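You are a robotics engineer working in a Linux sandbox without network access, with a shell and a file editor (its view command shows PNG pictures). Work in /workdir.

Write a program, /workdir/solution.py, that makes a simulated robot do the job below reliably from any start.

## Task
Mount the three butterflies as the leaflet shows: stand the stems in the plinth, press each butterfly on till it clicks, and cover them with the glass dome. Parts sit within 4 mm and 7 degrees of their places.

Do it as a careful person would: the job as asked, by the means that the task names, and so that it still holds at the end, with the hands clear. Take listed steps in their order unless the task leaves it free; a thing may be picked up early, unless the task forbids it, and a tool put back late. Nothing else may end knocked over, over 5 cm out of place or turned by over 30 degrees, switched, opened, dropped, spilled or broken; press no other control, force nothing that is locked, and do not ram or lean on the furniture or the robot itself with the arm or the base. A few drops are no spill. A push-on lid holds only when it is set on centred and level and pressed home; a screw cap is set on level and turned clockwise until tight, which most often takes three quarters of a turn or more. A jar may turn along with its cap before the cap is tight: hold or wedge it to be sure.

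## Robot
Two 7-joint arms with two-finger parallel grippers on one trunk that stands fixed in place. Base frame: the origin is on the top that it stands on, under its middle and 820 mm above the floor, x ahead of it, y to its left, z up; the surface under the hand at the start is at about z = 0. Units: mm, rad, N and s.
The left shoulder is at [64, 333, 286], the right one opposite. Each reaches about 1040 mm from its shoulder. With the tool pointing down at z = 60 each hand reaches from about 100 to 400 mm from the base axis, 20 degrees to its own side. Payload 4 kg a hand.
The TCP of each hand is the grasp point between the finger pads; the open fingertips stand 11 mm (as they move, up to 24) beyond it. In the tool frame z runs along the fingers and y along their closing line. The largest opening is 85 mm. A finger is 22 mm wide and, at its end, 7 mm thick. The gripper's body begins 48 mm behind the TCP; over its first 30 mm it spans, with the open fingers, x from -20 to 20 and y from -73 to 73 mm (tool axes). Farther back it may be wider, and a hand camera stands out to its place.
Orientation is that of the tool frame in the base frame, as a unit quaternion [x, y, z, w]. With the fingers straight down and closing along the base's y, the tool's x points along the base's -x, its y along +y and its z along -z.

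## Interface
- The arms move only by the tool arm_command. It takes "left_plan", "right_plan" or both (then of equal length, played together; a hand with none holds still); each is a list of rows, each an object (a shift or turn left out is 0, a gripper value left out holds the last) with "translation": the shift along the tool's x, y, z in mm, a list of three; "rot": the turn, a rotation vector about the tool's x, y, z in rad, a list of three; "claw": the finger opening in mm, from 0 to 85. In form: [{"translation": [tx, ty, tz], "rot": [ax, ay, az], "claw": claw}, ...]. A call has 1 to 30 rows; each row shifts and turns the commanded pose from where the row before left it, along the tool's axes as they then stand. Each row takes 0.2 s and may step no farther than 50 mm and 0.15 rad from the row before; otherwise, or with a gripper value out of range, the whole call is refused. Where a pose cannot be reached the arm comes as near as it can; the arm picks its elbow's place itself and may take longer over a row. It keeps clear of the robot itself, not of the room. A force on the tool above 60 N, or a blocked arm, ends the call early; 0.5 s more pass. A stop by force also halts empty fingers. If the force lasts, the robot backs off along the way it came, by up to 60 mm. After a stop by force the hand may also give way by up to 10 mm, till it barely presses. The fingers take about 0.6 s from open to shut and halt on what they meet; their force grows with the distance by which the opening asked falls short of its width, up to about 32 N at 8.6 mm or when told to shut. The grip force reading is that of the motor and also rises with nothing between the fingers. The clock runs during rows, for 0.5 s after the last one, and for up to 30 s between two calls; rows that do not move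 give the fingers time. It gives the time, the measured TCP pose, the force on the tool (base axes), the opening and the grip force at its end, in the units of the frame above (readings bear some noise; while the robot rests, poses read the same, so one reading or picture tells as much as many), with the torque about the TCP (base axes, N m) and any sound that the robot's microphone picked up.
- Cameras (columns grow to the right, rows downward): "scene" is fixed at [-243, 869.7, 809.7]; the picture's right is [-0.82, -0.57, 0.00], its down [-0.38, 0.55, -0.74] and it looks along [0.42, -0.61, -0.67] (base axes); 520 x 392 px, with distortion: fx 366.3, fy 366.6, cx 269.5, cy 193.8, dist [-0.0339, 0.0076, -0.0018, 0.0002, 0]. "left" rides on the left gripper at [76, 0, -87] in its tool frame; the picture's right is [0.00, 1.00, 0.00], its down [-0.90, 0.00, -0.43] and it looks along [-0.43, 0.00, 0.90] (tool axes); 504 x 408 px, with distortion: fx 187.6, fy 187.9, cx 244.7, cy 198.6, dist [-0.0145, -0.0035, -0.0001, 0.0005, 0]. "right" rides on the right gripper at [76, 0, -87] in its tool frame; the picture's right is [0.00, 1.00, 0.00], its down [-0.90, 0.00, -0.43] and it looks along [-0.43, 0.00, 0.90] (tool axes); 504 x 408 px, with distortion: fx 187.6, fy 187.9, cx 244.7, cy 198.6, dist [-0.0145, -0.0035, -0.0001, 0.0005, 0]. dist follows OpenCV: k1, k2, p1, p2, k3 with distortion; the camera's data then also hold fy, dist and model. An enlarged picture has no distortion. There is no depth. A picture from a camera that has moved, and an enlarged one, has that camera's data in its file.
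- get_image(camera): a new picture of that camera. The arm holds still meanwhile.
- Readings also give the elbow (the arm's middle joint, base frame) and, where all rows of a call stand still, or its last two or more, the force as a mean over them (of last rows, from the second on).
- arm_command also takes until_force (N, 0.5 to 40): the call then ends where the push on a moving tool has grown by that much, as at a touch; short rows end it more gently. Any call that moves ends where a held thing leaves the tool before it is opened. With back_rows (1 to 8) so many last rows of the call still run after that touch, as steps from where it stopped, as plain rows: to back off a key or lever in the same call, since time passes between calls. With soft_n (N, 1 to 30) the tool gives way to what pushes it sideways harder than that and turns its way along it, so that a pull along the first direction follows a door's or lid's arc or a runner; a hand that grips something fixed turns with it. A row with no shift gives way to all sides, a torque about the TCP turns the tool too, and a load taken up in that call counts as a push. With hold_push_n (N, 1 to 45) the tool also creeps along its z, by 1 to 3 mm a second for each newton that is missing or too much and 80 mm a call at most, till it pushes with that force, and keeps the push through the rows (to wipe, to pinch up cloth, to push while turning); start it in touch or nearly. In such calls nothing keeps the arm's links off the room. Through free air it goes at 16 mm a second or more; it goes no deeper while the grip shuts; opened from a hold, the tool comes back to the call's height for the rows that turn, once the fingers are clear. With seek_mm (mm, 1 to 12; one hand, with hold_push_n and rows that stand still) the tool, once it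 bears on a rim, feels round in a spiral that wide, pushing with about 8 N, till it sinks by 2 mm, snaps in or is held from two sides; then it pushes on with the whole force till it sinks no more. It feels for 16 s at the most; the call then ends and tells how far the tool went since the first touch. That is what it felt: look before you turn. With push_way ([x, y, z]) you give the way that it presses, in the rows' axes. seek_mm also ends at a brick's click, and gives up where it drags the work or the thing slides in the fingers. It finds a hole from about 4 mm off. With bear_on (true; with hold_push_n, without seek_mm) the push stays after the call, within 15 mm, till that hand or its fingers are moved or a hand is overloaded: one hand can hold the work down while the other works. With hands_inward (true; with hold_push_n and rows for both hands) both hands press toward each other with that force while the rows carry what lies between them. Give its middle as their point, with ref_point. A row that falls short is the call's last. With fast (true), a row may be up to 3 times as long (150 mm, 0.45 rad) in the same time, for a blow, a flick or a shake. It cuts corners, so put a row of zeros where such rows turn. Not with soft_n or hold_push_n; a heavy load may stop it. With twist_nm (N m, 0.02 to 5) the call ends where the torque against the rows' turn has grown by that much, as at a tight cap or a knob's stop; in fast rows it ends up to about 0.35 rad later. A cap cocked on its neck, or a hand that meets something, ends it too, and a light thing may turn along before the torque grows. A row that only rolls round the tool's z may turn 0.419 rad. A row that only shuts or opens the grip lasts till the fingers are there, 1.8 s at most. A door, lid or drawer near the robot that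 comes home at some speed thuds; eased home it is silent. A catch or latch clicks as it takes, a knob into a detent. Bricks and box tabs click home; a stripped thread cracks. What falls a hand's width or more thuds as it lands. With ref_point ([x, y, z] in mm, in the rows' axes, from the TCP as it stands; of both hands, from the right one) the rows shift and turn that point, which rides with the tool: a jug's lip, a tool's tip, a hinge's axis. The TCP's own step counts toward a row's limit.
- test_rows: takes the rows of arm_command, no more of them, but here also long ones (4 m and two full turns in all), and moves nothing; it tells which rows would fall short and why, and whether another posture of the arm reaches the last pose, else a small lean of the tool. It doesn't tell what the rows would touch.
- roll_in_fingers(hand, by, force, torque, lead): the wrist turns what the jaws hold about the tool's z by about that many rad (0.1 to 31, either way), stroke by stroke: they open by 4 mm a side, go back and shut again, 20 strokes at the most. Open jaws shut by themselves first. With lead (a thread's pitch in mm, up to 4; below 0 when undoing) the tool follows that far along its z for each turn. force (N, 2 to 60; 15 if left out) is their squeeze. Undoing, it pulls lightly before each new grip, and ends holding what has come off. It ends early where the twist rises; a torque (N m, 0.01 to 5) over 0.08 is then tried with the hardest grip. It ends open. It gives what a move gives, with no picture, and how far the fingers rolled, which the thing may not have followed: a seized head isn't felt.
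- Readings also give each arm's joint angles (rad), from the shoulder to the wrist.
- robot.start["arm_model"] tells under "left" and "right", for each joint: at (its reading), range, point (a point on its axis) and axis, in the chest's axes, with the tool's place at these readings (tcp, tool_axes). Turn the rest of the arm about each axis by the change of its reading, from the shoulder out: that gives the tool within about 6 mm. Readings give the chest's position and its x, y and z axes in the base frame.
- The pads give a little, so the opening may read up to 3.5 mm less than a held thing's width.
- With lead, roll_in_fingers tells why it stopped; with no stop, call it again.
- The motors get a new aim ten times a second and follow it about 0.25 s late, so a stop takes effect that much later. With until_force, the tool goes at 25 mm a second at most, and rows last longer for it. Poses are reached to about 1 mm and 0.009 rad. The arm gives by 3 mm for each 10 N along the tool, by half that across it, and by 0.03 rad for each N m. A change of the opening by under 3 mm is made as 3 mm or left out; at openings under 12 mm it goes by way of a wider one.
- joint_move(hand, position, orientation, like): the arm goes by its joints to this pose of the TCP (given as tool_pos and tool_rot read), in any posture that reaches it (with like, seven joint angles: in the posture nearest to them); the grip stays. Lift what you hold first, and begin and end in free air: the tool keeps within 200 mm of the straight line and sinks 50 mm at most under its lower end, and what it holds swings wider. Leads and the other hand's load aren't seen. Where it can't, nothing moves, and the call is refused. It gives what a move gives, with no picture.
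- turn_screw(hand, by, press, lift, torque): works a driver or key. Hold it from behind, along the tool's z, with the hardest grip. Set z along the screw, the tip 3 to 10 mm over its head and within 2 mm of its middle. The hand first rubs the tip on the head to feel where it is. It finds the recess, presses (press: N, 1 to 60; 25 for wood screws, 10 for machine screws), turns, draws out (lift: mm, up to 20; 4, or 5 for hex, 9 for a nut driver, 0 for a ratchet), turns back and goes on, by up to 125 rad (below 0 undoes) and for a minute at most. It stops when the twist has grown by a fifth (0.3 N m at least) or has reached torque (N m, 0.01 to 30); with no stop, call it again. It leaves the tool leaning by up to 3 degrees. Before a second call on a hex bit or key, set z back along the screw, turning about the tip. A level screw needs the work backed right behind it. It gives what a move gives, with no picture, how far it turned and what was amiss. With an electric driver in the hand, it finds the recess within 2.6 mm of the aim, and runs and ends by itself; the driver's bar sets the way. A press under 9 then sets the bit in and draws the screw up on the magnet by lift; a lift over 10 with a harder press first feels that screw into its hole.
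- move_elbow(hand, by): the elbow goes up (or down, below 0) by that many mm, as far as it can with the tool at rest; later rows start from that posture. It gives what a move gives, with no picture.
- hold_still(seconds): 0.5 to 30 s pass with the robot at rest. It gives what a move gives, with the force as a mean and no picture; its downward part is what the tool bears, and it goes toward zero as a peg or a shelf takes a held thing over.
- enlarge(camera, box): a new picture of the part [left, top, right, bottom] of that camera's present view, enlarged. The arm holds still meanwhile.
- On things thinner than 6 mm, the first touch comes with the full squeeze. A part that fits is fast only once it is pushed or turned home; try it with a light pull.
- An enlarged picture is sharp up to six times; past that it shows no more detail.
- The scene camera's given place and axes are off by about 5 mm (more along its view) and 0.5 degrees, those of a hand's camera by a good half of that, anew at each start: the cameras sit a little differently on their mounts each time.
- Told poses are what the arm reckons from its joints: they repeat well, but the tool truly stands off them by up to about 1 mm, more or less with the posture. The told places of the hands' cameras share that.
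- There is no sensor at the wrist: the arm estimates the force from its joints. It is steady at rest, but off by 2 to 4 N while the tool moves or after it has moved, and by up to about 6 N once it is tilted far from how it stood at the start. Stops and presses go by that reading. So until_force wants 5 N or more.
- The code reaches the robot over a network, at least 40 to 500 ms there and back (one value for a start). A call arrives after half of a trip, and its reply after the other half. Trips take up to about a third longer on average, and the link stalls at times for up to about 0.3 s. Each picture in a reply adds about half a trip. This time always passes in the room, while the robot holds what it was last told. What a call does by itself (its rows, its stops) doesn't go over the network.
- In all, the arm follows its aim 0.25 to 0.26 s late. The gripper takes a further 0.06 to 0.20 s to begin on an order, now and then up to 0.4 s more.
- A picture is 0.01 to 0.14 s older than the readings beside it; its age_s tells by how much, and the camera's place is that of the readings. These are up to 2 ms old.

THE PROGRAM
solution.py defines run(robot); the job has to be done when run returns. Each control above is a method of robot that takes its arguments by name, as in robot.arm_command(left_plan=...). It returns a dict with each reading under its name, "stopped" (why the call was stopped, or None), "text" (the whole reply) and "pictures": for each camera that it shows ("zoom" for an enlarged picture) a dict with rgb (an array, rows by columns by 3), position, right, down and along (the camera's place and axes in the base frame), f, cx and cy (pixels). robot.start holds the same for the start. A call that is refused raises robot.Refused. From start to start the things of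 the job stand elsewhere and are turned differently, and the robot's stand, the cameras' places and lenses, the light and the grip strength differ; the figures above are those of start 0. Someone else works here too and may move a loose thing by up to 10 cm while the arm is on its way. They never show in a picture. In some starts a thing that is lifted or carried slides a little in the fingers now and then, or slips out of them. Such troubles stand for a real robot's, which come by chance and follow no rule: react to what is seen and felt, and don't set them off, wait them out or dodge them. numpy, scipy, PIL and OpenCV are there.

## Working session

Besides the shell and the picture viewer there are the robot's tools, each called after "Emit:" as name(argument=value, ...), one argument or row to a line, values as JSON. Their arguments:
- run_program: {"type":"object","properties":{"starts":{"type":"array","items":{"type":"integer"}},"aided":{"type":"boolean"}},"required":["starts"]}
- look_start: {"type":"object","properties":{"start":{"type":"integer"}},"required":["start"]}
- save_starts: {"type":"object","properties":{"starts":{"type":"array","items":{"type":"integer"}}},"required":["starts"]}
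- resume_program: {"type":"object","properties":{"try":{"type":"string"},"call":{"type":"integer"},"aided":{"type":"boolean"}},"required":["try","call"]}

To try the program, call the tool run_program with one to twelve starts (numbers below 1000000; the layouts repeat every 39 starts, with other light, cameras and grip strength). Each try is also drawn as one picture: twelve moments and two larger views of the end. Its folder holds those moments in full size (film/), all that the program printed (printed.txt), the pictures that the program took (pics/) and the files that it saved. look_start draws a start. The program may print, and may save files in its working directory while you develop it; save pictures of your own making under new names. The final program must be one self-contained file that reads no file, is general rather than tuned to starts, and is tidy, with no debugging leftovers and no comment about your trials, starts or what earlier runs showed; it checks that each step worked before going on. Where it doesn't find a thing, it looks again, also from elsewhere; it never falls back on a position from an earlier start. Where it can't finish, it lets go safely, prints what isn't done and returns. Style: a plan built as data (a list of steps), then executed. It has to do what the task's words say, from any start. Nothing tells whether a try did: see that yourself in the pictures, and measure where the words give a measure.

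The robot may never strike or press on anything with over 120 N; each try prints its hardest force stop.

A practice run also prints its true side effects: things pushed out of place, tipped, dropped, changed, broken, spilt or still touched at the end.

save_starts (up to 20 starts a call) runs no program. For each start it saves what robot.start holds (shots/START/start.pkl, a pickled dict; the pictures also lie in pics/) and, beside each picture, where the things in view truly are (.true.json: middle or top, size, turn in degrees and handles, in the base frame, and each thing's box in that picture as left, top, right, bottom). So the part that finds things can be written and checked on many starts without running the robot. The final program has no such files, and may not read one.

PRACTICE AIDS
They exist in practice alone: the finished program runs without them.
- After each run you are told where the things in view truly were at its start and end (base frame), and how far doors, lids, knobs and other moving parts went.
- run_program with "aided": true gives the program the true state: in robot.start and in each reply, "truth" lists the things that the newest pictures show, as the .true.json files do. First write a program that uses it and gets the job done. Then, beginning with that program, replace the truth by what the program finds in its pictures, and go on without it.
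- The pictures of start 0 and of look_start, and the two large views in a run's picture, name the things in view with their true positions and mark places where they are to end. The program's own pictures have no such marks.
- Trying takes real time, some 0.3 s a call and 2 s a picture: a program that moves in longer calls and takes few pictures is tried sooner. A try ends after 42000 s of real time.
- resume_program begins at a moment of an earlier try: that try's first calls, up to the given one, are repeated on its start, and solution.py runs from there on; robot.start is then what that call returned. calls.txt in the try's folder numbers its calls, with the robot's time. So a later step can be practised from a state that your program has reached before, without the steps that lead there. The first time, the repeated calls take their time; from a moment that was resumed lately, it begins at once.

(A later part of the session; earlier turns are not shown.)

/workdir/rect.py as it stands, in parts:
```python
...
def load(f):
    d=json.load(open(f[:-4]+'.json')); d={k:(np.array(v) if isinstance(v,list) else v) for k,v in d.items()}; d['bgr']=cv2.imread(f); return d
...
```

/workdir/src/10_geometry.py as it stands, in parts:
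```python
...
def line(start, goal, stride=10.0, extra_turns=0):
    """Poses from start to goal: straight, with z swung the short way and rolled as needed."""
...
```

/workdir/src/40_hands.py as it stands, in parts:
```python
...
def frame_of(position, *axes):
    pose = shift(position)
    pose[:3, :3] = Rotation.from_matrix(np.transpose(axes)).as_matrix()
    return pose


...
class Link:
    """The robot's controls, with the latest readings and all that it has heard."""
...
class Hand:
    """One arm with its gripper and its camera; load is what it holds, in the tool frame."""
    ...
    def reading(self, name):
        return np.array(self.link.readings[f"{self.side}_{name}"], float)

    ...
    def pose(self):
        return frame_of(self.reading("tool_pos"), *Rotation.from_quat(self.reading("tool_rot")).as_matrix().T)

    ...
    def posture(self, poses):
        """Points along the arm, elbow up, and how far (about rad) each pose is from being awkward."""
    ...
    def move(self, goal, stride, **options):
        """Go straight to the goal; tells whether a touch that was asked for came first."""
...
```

Emit:
resume_program(
  try="022_start79",
  call=187,
)

```text
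start 79: the program ran to its end; ended at 301 s after 5 calls; force stops 0; side effects: none; picture: runs/023_start79/film.png
truly, at the start (base frame, mm): long brass stem middle [315.0, -203.0, 65.0], turned -90.0 degrees; medium brass stem middle [239.0, -203.0, 50.0], turned -90.0 degrees; short brass stem middle [347.0, -207.0, 31.0], turned -157.0 degrees; glass dome middle [290.0, -67.0, 98.0], turned 92.0 degrees; blue enamel butterfly middle [202.0, -394.0, 15.0], turned 38.0 degrees; orange enamel butterfly middle [297.0, -421.0, 38.0], turned -90.0 degrees; yellow enamel butterfly middle [255.0, -421.0, 38.0], turned -90.0 degrees; nail lamp plug middle [618.0, -150.0, 260.0], turned -90.0 degrees; wax warmer plug middle [618.0, 50.0, 260.0], turned -90.0 degrees; curling wand cord middle [500.0, -446.0, 49.0]; nail lamp cord middle [603.0, -141.0, 81.0]; curling wand switch middle [235.0, -530.0, 44.0], turned to -0.0 degrees (shut 0.0, open 50.0); rechargeable cell middle [341.0, -531.0, 8.0], turned -70.0 degrees; curling wand plug middle [618.0, -440.0, 260.0], turned -90.0 degrees; battery charger plug middle [618.0, -505.0, 260.0], turned -90.0 degrees; nail lamp button middle [505.0, -275.0, 109.0], slid to -0.0 (shut 0.0, open 3.0)
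truly, at the end (base frame, mm): long brass stem middle [296.0, -306.0, 67.0], turned -103.0 degrees; medium brass stem middle [264.0, -288.0, 52.0], turned -15.0 degrees; short brass stem middle [265.0, -324.0, 37.0], turned 120.0 degrees; glass dome middle [290.0, -67.0, 98.0], turned 92.0 degrees; blue enamel butterfly middle [201.0, -394.0, 15.0], turned 38.0 degrees; orange enamel butterfly middle [297.0, -421.0, 38.0], turned -90.0 degrees; yellow enamel butterfly middle [255.0, -421.0, 38.0], turned -90.0 degrees; curling wand switch middle [235.0, -530.0, 44.0], turned to -0.0 degrees (shut 0.0, open 50.0); display plinth middle [275.0, -306.0, 21.0], turned -90.0 degrees; butterfly parts board middle [275.0, -250.0, 13.0], turned -90.0 degrees; curling wand middle [240.0, -630.0, 18.0], turned -90.0 degrees; rechargeable cell middle [341.0, -531.0, 8.0], turned -70.0 degrees; sprung minus contact middle [465.0, -540.0, 24.0], slid to -0.0 (shut 0.0, open 4.0); lavender oil bottle middle [355.0, -715.0, 67.0], turned -90.0 degrees; nail lamp button middle [505.0, -275.0, 109.0], slid to -0.0 (shut 0.0, open 3.0); battery charger middle [478.0, -540.0, 14.0], turned -90.0 degrees
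truly, parts that move: curling wand switch turns from 0 (shut) to 50 (open) degrees: -0 at the start, -0 to -0 on the way, -0 at the end; nail lamp button slides from 0 (shut) to 3 (open) mm: -0 at the start, -0 to -0 on the way, -0 at the end; wax heat dial turns from 0 (shut) to 140 (open) degrees: 0 at the start, 0 to 0 on the way, 0 at the end; lavender oil bottle pump slides from 0 (shut) to 14 (open) mm: -0 at the start, -0 to -0 on the way, -0 at the end; oil diffuser lid turns from 0 (shut) to 100 (open) degrees: -0 at the start, -0 to -0 on the way, -0 at the end; roller heater switch turns from 0 (shut) to 50 (open) degrees: -0 at the start, -0 to -0 on the way, -0 at the end; hair dryer switch turns from 0 (shut) to 50 (open) degrees: -0 at the start, -0 to -0 on the way, -0 at the end; roller heater lid turns from 0 (shut) to 95 (open) degrees: -0 at the start, -0 to -0 on the way, -0 at the end
_torque: [-0.02, 0.11, 0.01]
left_finger_gap: 16.0
left_grasp_force: 0.1
left_joint angles: [1.281, 1.105, 0.038, 0.67, -0.026, 1.363, 1.084]
left_elbow: [172.9, -28.9, 474.9]
right_tool_pos: [248.7, -509.0, 113.7]
right_tool_rot: [0.254, 0.952, 0.168, 0.042]
right_wrist_force: [-0.2, -1.3, -1.3]
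right_mean force: [-0.2, -1.28, -1.32]
right_wrist_torque: [0.06, -0.07, 0.05]
right_finger_gap: 85.1
right_grasp_force: 0.0
right_joint angles: [-0.246, 0.627, 1.227, 2.292, -0.86, 1.166, -1.592]
right_elbow: [301.9, -401.2, 623.0]
chest position: [-0.1, 0.1, 285.8]
chest axes: [[1.0, 0.0, 0.0], [0.0, 1.0, 0.0], [0.0, 0.0, 1.0]]
t: 300.7
left_tool_pos: [264.2, -324.0, 101.6]
left_tool_rot: [-0.389, 0.921, -0.003, 0.004]
left_wrist_force: [-0.3, 0.1, 2.2]
left_wrist_torque: [-0.02, 0.08, -0.01]
left_finger_gap: 16.0
left_grasp_force: 0.1
left_joint angles: [1.281, 1.105, 0.038, 0.67, -0.026, 1.363, 1.084]
left_elbow: [172.9, -28.9, 474.9]
left hand out of reach, approached as far as the arm can: row 1 (row 1: the arm would meet the other arm; short by 10.0 mm and 0.0 rad)
right_tool_pos: [248.7, -509.0, 113.7]
right_tool_rot: [0.254, 0.952, 0.168, 0.042]
right_wrist_force: [-0.2, -1.3, -1.3]
right_wrist_torque: [0.06, -0.06, 0.03]
right_finger_gap: 85.1
right_grasp_force: 0.1
right_joint angles: [-0.246, 0.627, 1.227, 2.292, -0.86, 1.166, -1.592]
right_elbow: [301.9, -401.2, 623.0]
left joints allow a turn about the tool's z of: [2.094, -4.363]
chest position: [-0.1, 0.1, 285.8]
chest axes: [[1.0, 0.0, 0.0], [0.0, 1.0, 0.0], [0.0, 0.0, 1.0]]
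t: 301.4
left_tool_pos: [264.2, -324.0, 101.6]
left_tool_rot: [-0.389, 0.921, -0.003, 0.004]
left_wrist_force: [-0.3, 0.1, 2.2]
left_wrist_torque: [-0.02, 0.09, 0.01]
left_finger_gap: 16.0
left_grasp_force: 0.1
left_joint angles: [1.281, 1.105, 0.038, 0.67, -0.026, 1.363, 1.084]
left_elbow: [172.9, -28.9, 474.9]
left hand out of reach, approached as far as the arm can: row 1 (row 1: the arm would meet the other arm; short by 10.0 mm and 0.0 rad)
right_tool_pos: [248.7, -509.0, 113.7]
right_tool_rot: [0.254, 0.952, 0.168, 0.042]
right_wrist_force: [-0.2, -1.3, -1.3]
right_wrist_torque: [0.06, -0.05, 0.05]
right_finger_gap: 85.1
right_grasp_force: 0.3
right_joint angles: [-0.246, 0.627, 1.227, 2.292, -0.86, 1.166, -1.592]
right_elbow: [301.9, -401.2, 623.0]
left joints allow a turn about the tool's z of: [2.094, -4.363]
chest position: [-0.1, 0.1, 285.8]
chest axes: [[1.0, 0.0, 0.0], [0.0, 1.0, 0.0], [0.0, 0.0, 1.0]]
```

```bash
cd /workdir && cat > solution.py <<'EOF'
def run(robot):
    s=robot.start
    print({k:v for k,v in s.items() if k.startswith('left')})
    print(s.get('arm_model'))
    r=robot.get_image(camera='scene')
    r=robot.get_image(camera='right')
EOF
sed -n 230,250p runs/022_start95/calls.txt
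```

```text
230 512.6 s enlarge
231 513.3 s enlarge
232 515.2 s arm_command
233 518.1 s arm_command
234 520.2 s arm_command
235 521.9 s arm_command
236 528.5 s arm_command
237 534.8 s arm_command
238 536.0 s arm_command
239 537.4 s arm_command
240 539.3 s move_elbow
241 542.6 s arm_command
242 543.8 s arm_command
243 545.4 s arm_command
244 546.9 s arm_command
245 548.1 s arm_command
246 549.7 s arm_command
247 554.1 s arm_command
248 558.3 s arm_command
249 561.5 s arm_command
250 564.8 s arm_command
```

Emit:
resume_program(
  try="022_start95",
  call=241,
)

```text
start 95: the program ran to its end; ended at 544 s after 2 calls; force stops 0; side effects: dome fly orange is still touched; pressed on bench shelves with the arm or base; picture: runs/024_start95/film.png
truly, at the start (base frame, mm): long brass stem middle [315.0, -203.0, 65.0], turned -90.0 degrees; medium brass stem middle [239.0, -203.0, 50.0], turned -90.0 degrees; short brass stem middle [301.0, -55.0, 31.0], turned 7.0 degrees; glass dome middle [206.0, -94.0, 98.0], turned 171.0 degrees; blue enamel butterfly middle [213.0, -421.0, 38.0], turned -90.0 degrees; orange enamel butterfly middle [355.0, -200.0, 13.0], turned 153.0 degrees; yellow enamel butterfly middle [255.0, -421.0, 38.0], turned -90.0 degrees; nail lamp plug middle [618.0, -150.0, 260.0], turned -90.0 degrees; wax warmer plug middle [618.0, 50.0, 260.0], turned -90.0 degrees; battery charger plug middle [618.0, -505.0, 260.0], turned -90.0 degrees; oil diffuser plug middle [618.0, -640.0, 260.0], turned -90.0 degrees; curling wand plug middle [618.0, -440.0, 260.0], turned -90.0 degrees; perfume bottle middle [524.0, -603.0, 510.0], turned -91.0 degrees; perfume bottle middle [539.0, -533.0, 515.0], turned -92.0 degrees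; oil diffuser lid middle [490.0, -700.0, 108.0], turned to -0.0 degrees (shut 0.0, open 100.0); lavender oil bottle pump middle [349.0, -715.0, 157.0], slid to -0.0 (shut 0.0, open 14.0)
truly, at the end (base frame, mm): long brass stem middle [296.0, -306.0, 67.0], turned -90.0 degrees; medium brass stem middle [265.0, -288.0, 52.0], turned -90.0 degrees; short brass stem middle [264.0, -323.0, 37.0], turned -134.0 degrees; glass dome middle [206.0, -94.0, 98.0], turned 171.0 degrees; blue enamel butterfly middle [213.0, -421.0, 38.0], turned -90.0 degrees; orange enamel butterfly middle [366.0, -71.0, 163.0], turned -11.0 degrees; yellow enamel butterfly middle [264.0, -323.0, 71.0], turned -91.0 degrees; wax heat dial middle [387.0, -10.0, 40.0], turned to 0.0 degrees (shut 0.0, open 140.0); wax warmer middle [475.0, -10.0, 38.0], turned -90.0 degrees; lavender oil bottle pump middle [349.0, -715.0, 157.0], slid to -0.0 (shut 0.0, open 14.0); nail lamp middle [485.0, -220.0, 53.0], turned -90.0 degrees; nail lamp button middle [505.0, -275.0, 109.0], slid to -0.0 (shut 0.0, open 3.0); nail lamp cord middle [603.0, -141.0, 81.0]; nail lamp plug middle [618.0, -150.0, 260.0], turned -90.0 degrees; butterfly parts board middle [275.0, -250.0, 13.0], turned -90.0 degrees; roller heater switch middle [415.0, 140.0, 28.0], turned to -0.0 degrees (shut 0.0, open 50.0)
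truly, parts that move: oil diffuser lid turns from 0 (shut) to 100 (open) degrees: -0 at the start, -0 to -0 on the way, -0 at the end; lavender oil bottle pump slides from 0 (shut) to 14 (open) mm: -0 at the start, -0 to -0 on the way, -0 at the end; wax heat dial turns from 0 (shut) to 140 (open) degrees: 0 at the start, 0 to 0 on the way, 0 at the end; curling wand switch turns from 0 (shut) to 50 (open) degrees: -0 at the start, -0 to -0 on the way, -0 at the end; ring box lid turns from 0 (shut) to 115 (open) degrees: -0 at the start, -0 to -0 on the way, -0 at the end; nail lamp button slides from 0 (shut) to 3 (open) mm: -0 at the start, -0 to -0 on the way, -0 at the end; roller heater switch turns from 0 (shut) to 50 (open) degrees: -0 at the start, -0 to -0 on the way, -0 at the end; hair dryer switch turns from 0 (shut) to 50 (open) degrees: -0 at the start, -0 to -0 on the way, -0 at the end
{'left_tool_pos': [378.4, -81.7, 186.8], 'left_tool_rot': [0.662, -0.608, 0.03, 0.438], 'left_wrist_force': [-1.0, 3.4, -0.9], 'left_wrist_torque': [-0.57, 0.19, 0.21], 'left_finger_gap': 45.9, 'left_grasp_force': 31.0, 'left_joint angles': [-0.152, 1.157, -1.239, 1.534, 0.173, 0.948, 0.691], 'left_elbow': [437.0, 397.1, 459.8], "left joints allow a turn about the tool's z of": [3.142, -4.538]}
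{'left': {'at': [0.65747, 0.8978, -0.25045, 0.40788, 0.20351, 1.84516, 2.3815], 'range': [[-3.05433, 3.05433], [-2.19911, 2.19911], [-3.05433, 3.05433], [0.03491, 2.53073], [-3.05433, 3.05433], [-2.04204, 2.04204], [-3.05433, 3.05433]], 'point': [[60.0, 330.0, -128.3], [63.3, 334.3, 0.0], [197.4, 238.8, 131.2], [323.1, 134.0, 263.6], [463.9, -8.5, 321.4], [537.7, -78.8, 350.2], [537.8, -79.0, 182.8]], 'axis': [[0.0, 0.0, -1.0], [0.6111, 0.7915, 0.0], [0.6189, -0.4778, 0.6234], [0.7144, 0.6724, -0.1938], [0.6977, -0.6629, 0.2718], [0.6887, 0.7251, 0.0006], [0.001, -0.0001, -1.0]], 'slides': [False, False, False, False, False, False, False], 'tcp': [537.9, -79.0, 40.7], 'tool_axes': [[-1.0, -0.0005, -0.001], [-0.0005, 1.0, -0.0001], [0.001, -0.0001, -1.0]]}, 'right': {'at': [-0.1316, 0.40003, 0.57666, 1.44304, -0.21886, 1.36293, -2.42374], 'range': [[-3.05433, 3.05433], [-2.19911, 2.19911], [-3.05433, 3.05433], [0.03491, 2.53073], [-3.05433, 3.05433], [-2.04204, 2.04204], [-3.05433, 3.05433]], 'point': [[60.0, -330.0, -128.3], [59.3, -335.3, 0.0], [139.7, -352.4, 193.8], [224.8, -358.3, 386.2], [382.4, -487.4, 341.8], [460.6, -555.4, 319.9], [460.7, -555.3, 152.5]], 'axis': [[0.0, 0.0, 1.0], [0.1312, 0.9914, 0.0], [-0.3861, 0.0511, -0.921], [0.6078, 0.7652, -0.2124], [-0.7374, 0.6431, 0.2065], [0.6572, 0.7537, 0.0001], [0.0, -0.0002, 1.0]], 'slides': [False, False, False, False, False, False, False], 'tcp': [460.7, -555.2, 10.4], 'tool_axes': [[-1.0, -0.0007, 0.0], [-0.0007, 1.0, 0.0002], [0.0, 0.0002, -1.0]]}}
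```

```bash
cd /workdir && ls runs/024_start95/pics runs/024_start95/film; python3 -c "
from PIL import Image
import glob
f=sorted(glob.glob('runs/024_start95/pics/*scene.png'))[-1]
im=Image.open(f); im.resize((1300,980),Image.LANCZOS).save('m.png')"
```

```text
runs/024_start95/film:
00_0s.png
01_29s.png
02_50s.png
03_81s.png
04_132s.png
05_162s.png
06_203s.png
07_242s.png
08_317s.png
09_397s.png
10_467s.png
11_544s.png

runs/024_start95/pics:
281_scene.json
281_scene.png
282_right.json
282_right.png
```

View /workdir/m.png

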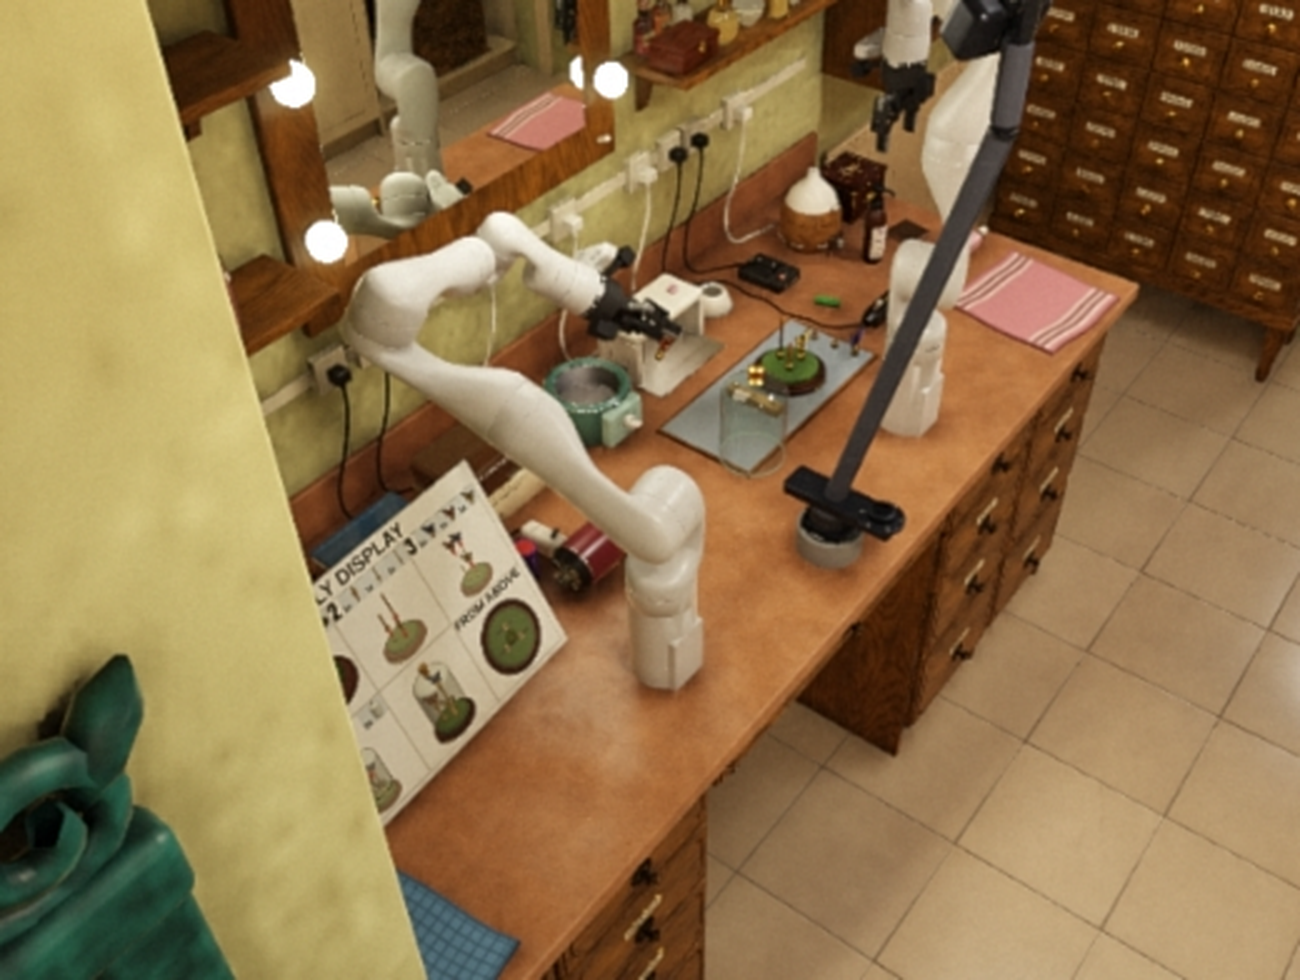

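View /workdir/runs/024_start95/film.png

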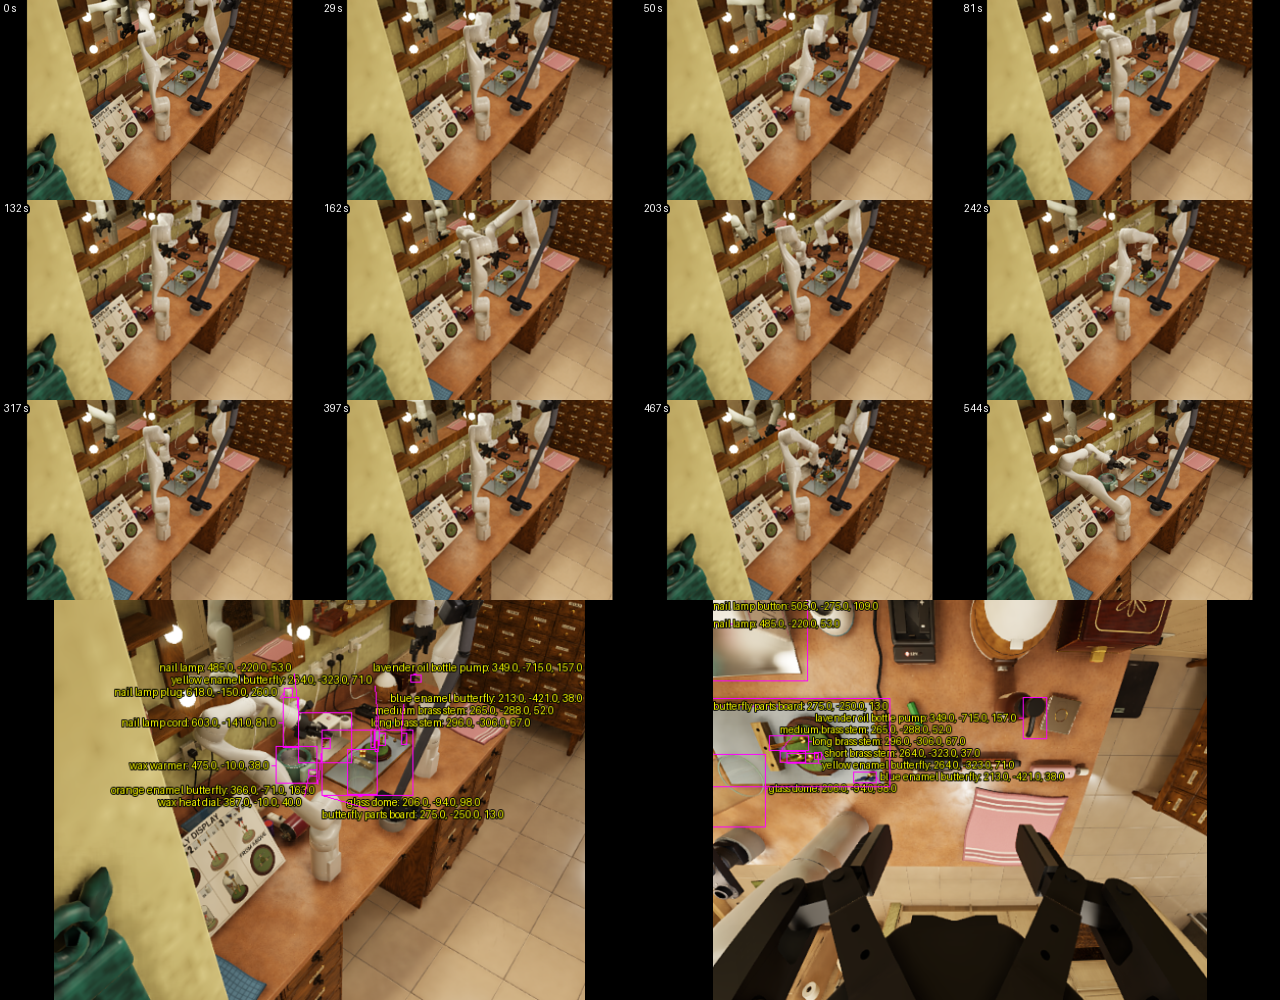

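```bash
cd /workdir && python3 - <<'EOF'
import json,numpy as np,cv2
c=json.load(open('runs/024_start95/pics/281_scene.json')); print(c)
K=np.array([[c['f'] if 'f' in c else c['fx'],0,c['cx']],[0,c['fy'],c['cy']],[0,0,1]])
R=np.array([c['right'],c['down'],c['along']]).T;p=np.array(c['position'])
def ray(u,v):
    n=cv2.undistortPoints(np.array([[[u/2.5,v/2.5]]],float),K,np.array(c['dist']))[0,0]; return R@np.r_[n,1]
for name,(u,v) in dict(Lfront=(336,290),Lback=(258,258),Lupfront=(290,62),Lupback=(215,35),Rfront=(690,82),Rback=(625,60),bulb1=(327,241),bulb2=(293,83),bulb3=(610,78)).items():
    r=ray(u,v); print(name,[ (x,(p+r*(x-p[0])/r[0]).round()[1:].tolist()) for x in (475,500,590,625)])
EOF
cat > dev_x.py <<'EOF'


def run(robot):
    np.set_printoptions(precision=2,suppress=True,linewidth=200)
    pics={s:robot.get_image(camera=s)['pictures'][s] for s in ('left','right')}
    link=Link(robot); link.readings['pictures']=pics
    h=Hand(link,'left')
    _c=link.call
    def call(c,**k):
        r=_c(c,**k); sp,e=h.posture(h.pose[None])
        print(c[:6],h.pose[:3,3].round(),'q',h.reading('joint angles'),'el',h.reading('elbow').round(),sp[0,0].round(),'ease',e); return r
    link.call=call
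    goal=frame_of([378.4,-81.7,259],*Rotation.from_quat([0.662,-0.608,0.03,0.438]).as_matrix().T)
    link.call('move_elbow',hand='left',by=150)
    for st in line(h.pose,goal,200):
        h.move(st,25)
        if norm(h.reading('elbow')-h.posture(h.pose[None])[0][0,0])>40: link.call('move_elbow',hand='left',by=150)
    link.call('move_elbow',hand='left',by=150)
    link.call('move_elbow',hand='left',by=150)
EOF
cat src/[1-8]*.py dev_x.py > solution.py
```

```text
{'position': [-663.4, 1223.3, 1388.4], 'right': [-0.7941, -0.6078, 0.0], 'down': [-0.4068, 0.5315, -0.743], 'along': [0.4516, -0.59, -0.6693], 'f': 519.5, 'cx': 269.5, 'cy': 193.8, 'fy': 520.0, 'dist': [-0.0339, 0.0076, -0.0018, 0.0002, 0], 'model': 'radial', 'age_s': 0.107}
Lfront [(475, [415.0, 506.0]), (500, [397.0, 486.0]), (590, [333.0, 417.0]), (625, [308.0, 389.0])]
Lback [(475, [510.0, 599.0]), (500, [494.0, 581.0]), (590, [438.0, 519.0]), (625, [416.0, 495.0])]
Lupfront [(475, [414.0, 796.0]), (500, [397.0, 783.0]), (590, [333.0, 736.0]), (625, [308.0, 718.0])]
Lupback [(475, [497.0, 854.0]), (500, [481.0, 842.0]), (590, [424.0, 800.0]), (625, [401.0, 784.0])]
Rfront [(475, [-305.0, 508.0]), (500, [-339.0, 489.0]), (590, [-460.0, 420.0]), (625, [-507.0, 392.0])]
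Rback [(475, [-149.0, 599.0]), (500, [-179.0, 582.0]), (590, [-288.0, 519.0]), (625, [-330.0, 495.0])]
bulb1 [(475, [413.0, 574.0]), (500, [395.0, 556.0]), (590, [331.0, 492.0]), (625, [307.0, 467.0])]
bulb2 [(475, [416.0, 773.0]), (500, [398.0, 759.0]), (590, [334.0, 711.0]), (625, [310.0, 692.0])]
bulb3 [(475, [-115.0, 584.0]), (500, [-144.0, 567.0]), (590, [-250.0, 503.0]), (625, [-291.0, 478.0])]
```

Emit:
resume_program(
  try="022_start95",
  call=235,
)

```text
start 95: the program ran to its end; ended at 552 s after 16 calls; force stops 0; side effects: dome fly orange is still touched; picture: runs/025_start95/film.png
truly, at the start (base frame, mm): long brass stem middle [315.0, -203.0, 65.0], turned -90.0 degrees; medium brass stem middle [239.0, -203.0, 50.0], turned -90.0 degrees; short brass stem middle [301.0, -55.0, 31.0], turned 7.0 degrees; glass dome middle [206.0, -94.0, 98.0], turned 171.0 degrees; blue enamel butterfly middle [213.0, -421.0, 38.0], turned -90.0 degrees; orange enamel butterfly middle [355.0, -200.0, 13.0], turned 153.0 degrees; yellow enamel butterfly middle [255.0, -421.0, 38.0], turned -90.0 degrees; nail lamp plug middle [618.0, -150.0, 260.0], turned -90.0 degrees; wax warmer plug middle [618.0, 50.0, 260.0], turned -90.0 degrees; battery charger plug middle [618.0, -505.0, 260.0], turned -90.0 degrees; oil diffuser plug middle [618.0, -640.0, 260.0], turned -90.0 degrees; curling wand plug middle [618.0, -440.0, 260.0], turned -90.0 degrees; perfume bottle middle [524.0, -603.0, 510.0], turned -91.0 degrees; perfume bottle middle [539.0, -533.0, 515.0], turned -92.0 degrees; oil diffuser lid middle [490.0, -700.0, 108.0], turned to -0.0 degrees (shut 0.0, open 100.0); lavender oil bottle pump middle [349.0, -715.0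, 157.0], slid to -0.0 (shut 0.0, open 14.0)
truly, at the end (base frame, mm): long brass stem middle [296.0, -306.0, 67.0], turned -90.0 degrees; medium brass stem middle [265.0, -288.0, 52.0], turned -90.0 degrees; short brass stem middle [264.0, -323.0, 37.0], turned -134.0 degrees; glass dome middle [206.0, -94.0, 98.0], turned 171.0 degrees; blue enamel butterfly middle [213.0, -421.0, 38.0], turned -90.0 degrees; orange enamel butterfly middle [365.0, -71.0, 236.0], turned -12.0 degrees; yellow enamel butterfly middle [264.0, -323.0, 71.0], turned -91.0 degrees; lavender oil bottle pump middle [349.0, -715.0, 157.0], slid to -0.0 (shut 0.0, open 14.0); wax heat dial middle [387.0, -10.0, 40.0], turned to 0.0 degrees (shut 0.0, open 140.0); wax warmer middle [475.0, -10.0, 38.0], turned -90.0 degrees; wax warmer plug middle [618.0, 50.0, 260.0], turned -90.0 degrees; nail lamp button middle [505.0, -275.0, 109.0], slid to -0.0 (shut 0.0, open 3.0); nail lamp middle [485.0, -220.0, 53.0], turned -90.0 degrees; curling wand switch middle [235.0, -530.0, 44.0], turned to -0.0 degrees (shut 0.0, open 50.0); lavender oil bottle middle [355.0, -715.0, 67.0], turned -90.0 degrees; perfume bottle middle [524.0, -603.0, 510.0], turned -91.0 degrees
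truly, parts that move: oil diffuser lid turns from 0 (shut) to 100 (open) degrees: -0 at the start, -0 to -0 on the way, -0 at the end; lavender oil bottle pump slides from 0 (shut) to 14 (open) mm: -0 at the start, -0 to -0 on the way, -0 at the end; wax heat dial turns from 0 (shut) to 140 (open) degrees: 0 at the start, 0 to 0 on the way, 0 at the end; curling wand switch turns from 0 (shut) to 50 (open) degrees: -0 at the start, -0 to -0 on the way, -0 at the end; ring box lid turns from 0 (shut) to 115 (open) degrees: -0 at the start, -0 to -0 on the way, -0 at the end; nail lamp button slides from 0 (shut) to 3 (open) mm: -0 at the start, -0 to -0 on the way, -0 at the end; roller heater switch turns from 0 (shut) to 50 (open) degrees: -0 at the start, -0 to -0 on the way, -0 at the end; hair dryer switch turns from 0 (shut) to 50 (open) degrees: -0 at the start, -0 to -0 on the way, -0 at the end
move_e [ 367. -181.   53.] q [ 1.    1.02 -0.14  1.04  0.19  1.22 -2.25] el [258.  30. 506.] [234.  17. 508.] ease [0.57]
arm_co [ 369. -164.   88.] q [ 0.8   0.92 -0.34  1.19  0.2   1.13 -1.77] el [297.  94. 541.] [246.  61. 550.] ease [0.76]
move_e [ 369. -164.   88.] q [ 0.88  0.9  -0.18  1.19  0.06  1.12 -1.68] el [275.  80. 547.] [246.  60. 550.] ease [0.76]
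arm_co [ 370. -148.  122.] q [ 0.66  0.84 -0.39  1.29  0.04  1.06 -1.19] el [308. 143. 569.] [255. 101. 580.] ease [0.78]
move_e [ 371. -148.  121.] q [ 0.75  0.81 -0.22  1.29 -0.1   1.06 -1.08] el [287. 127. 576.] [256. 101. 580.] ease [0.78]
arm_co [ 372. -131.  156.] q [ 0.52  0.77 -0.43  1.36 -0.12  1.04 -0.57] el [316. 189. 589.] [263. 138. 601.] ease [0.8]
move_e [ 372. -131.  156.] q [ 0.62  0.74 -0.25  1.37 -0.27  1.06 -0.47] el [295. 170. 596.] [263. 138. 601.] ease [0.8]
arm_co [ 375. -115.  191.] q [ 0.38  0.74 -0.46  1.41 -0.31  1.07  0.05] el [324. 231. 599.] [273. 171. 612.] ease [0.72]
move_e [ 375. -115.  191.] q [ 0.45  0.72 -0.33  1.42 -0.41  1.1   0.13] el [309. 215. 605.] [274. 170. 611.] ease [0.72]
arm_co [376. -99. 224.] q [ 0.24  0.72 -0.52  1.45 -0.45  1.11  0.62] el [330. 270. 603.] [281. 198. 619.] ease [0.63]
move_e [376. -98. 224.] q [ 0.53  0.66 -0.02  1.47 -0.76  1.26  0.85] el [285. 206. 619.] [281. 198. 619.] ease [0.64]
arm_co [378. -82. 259.] q [ 0.34  0.67 -0.16  1.48 -0.81  1.34  1.35] el [307. 249. 616.] [294. 220. 618.] ease [0.5]
move_e [378. -82. 259.] q [ 0.34  0.67 -0.16  1.48 -0.81  1.34  1.35] el [307. 249. 617.] [293. 221. 619.] ease [0.5]
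move_e [378. -82. 259.] q [ 0.34  0.67 -0.16  1.48 -0.81  1.34  1.35] el [307. 249. 617.] [293. 221. 619.] ease [0.5]
```

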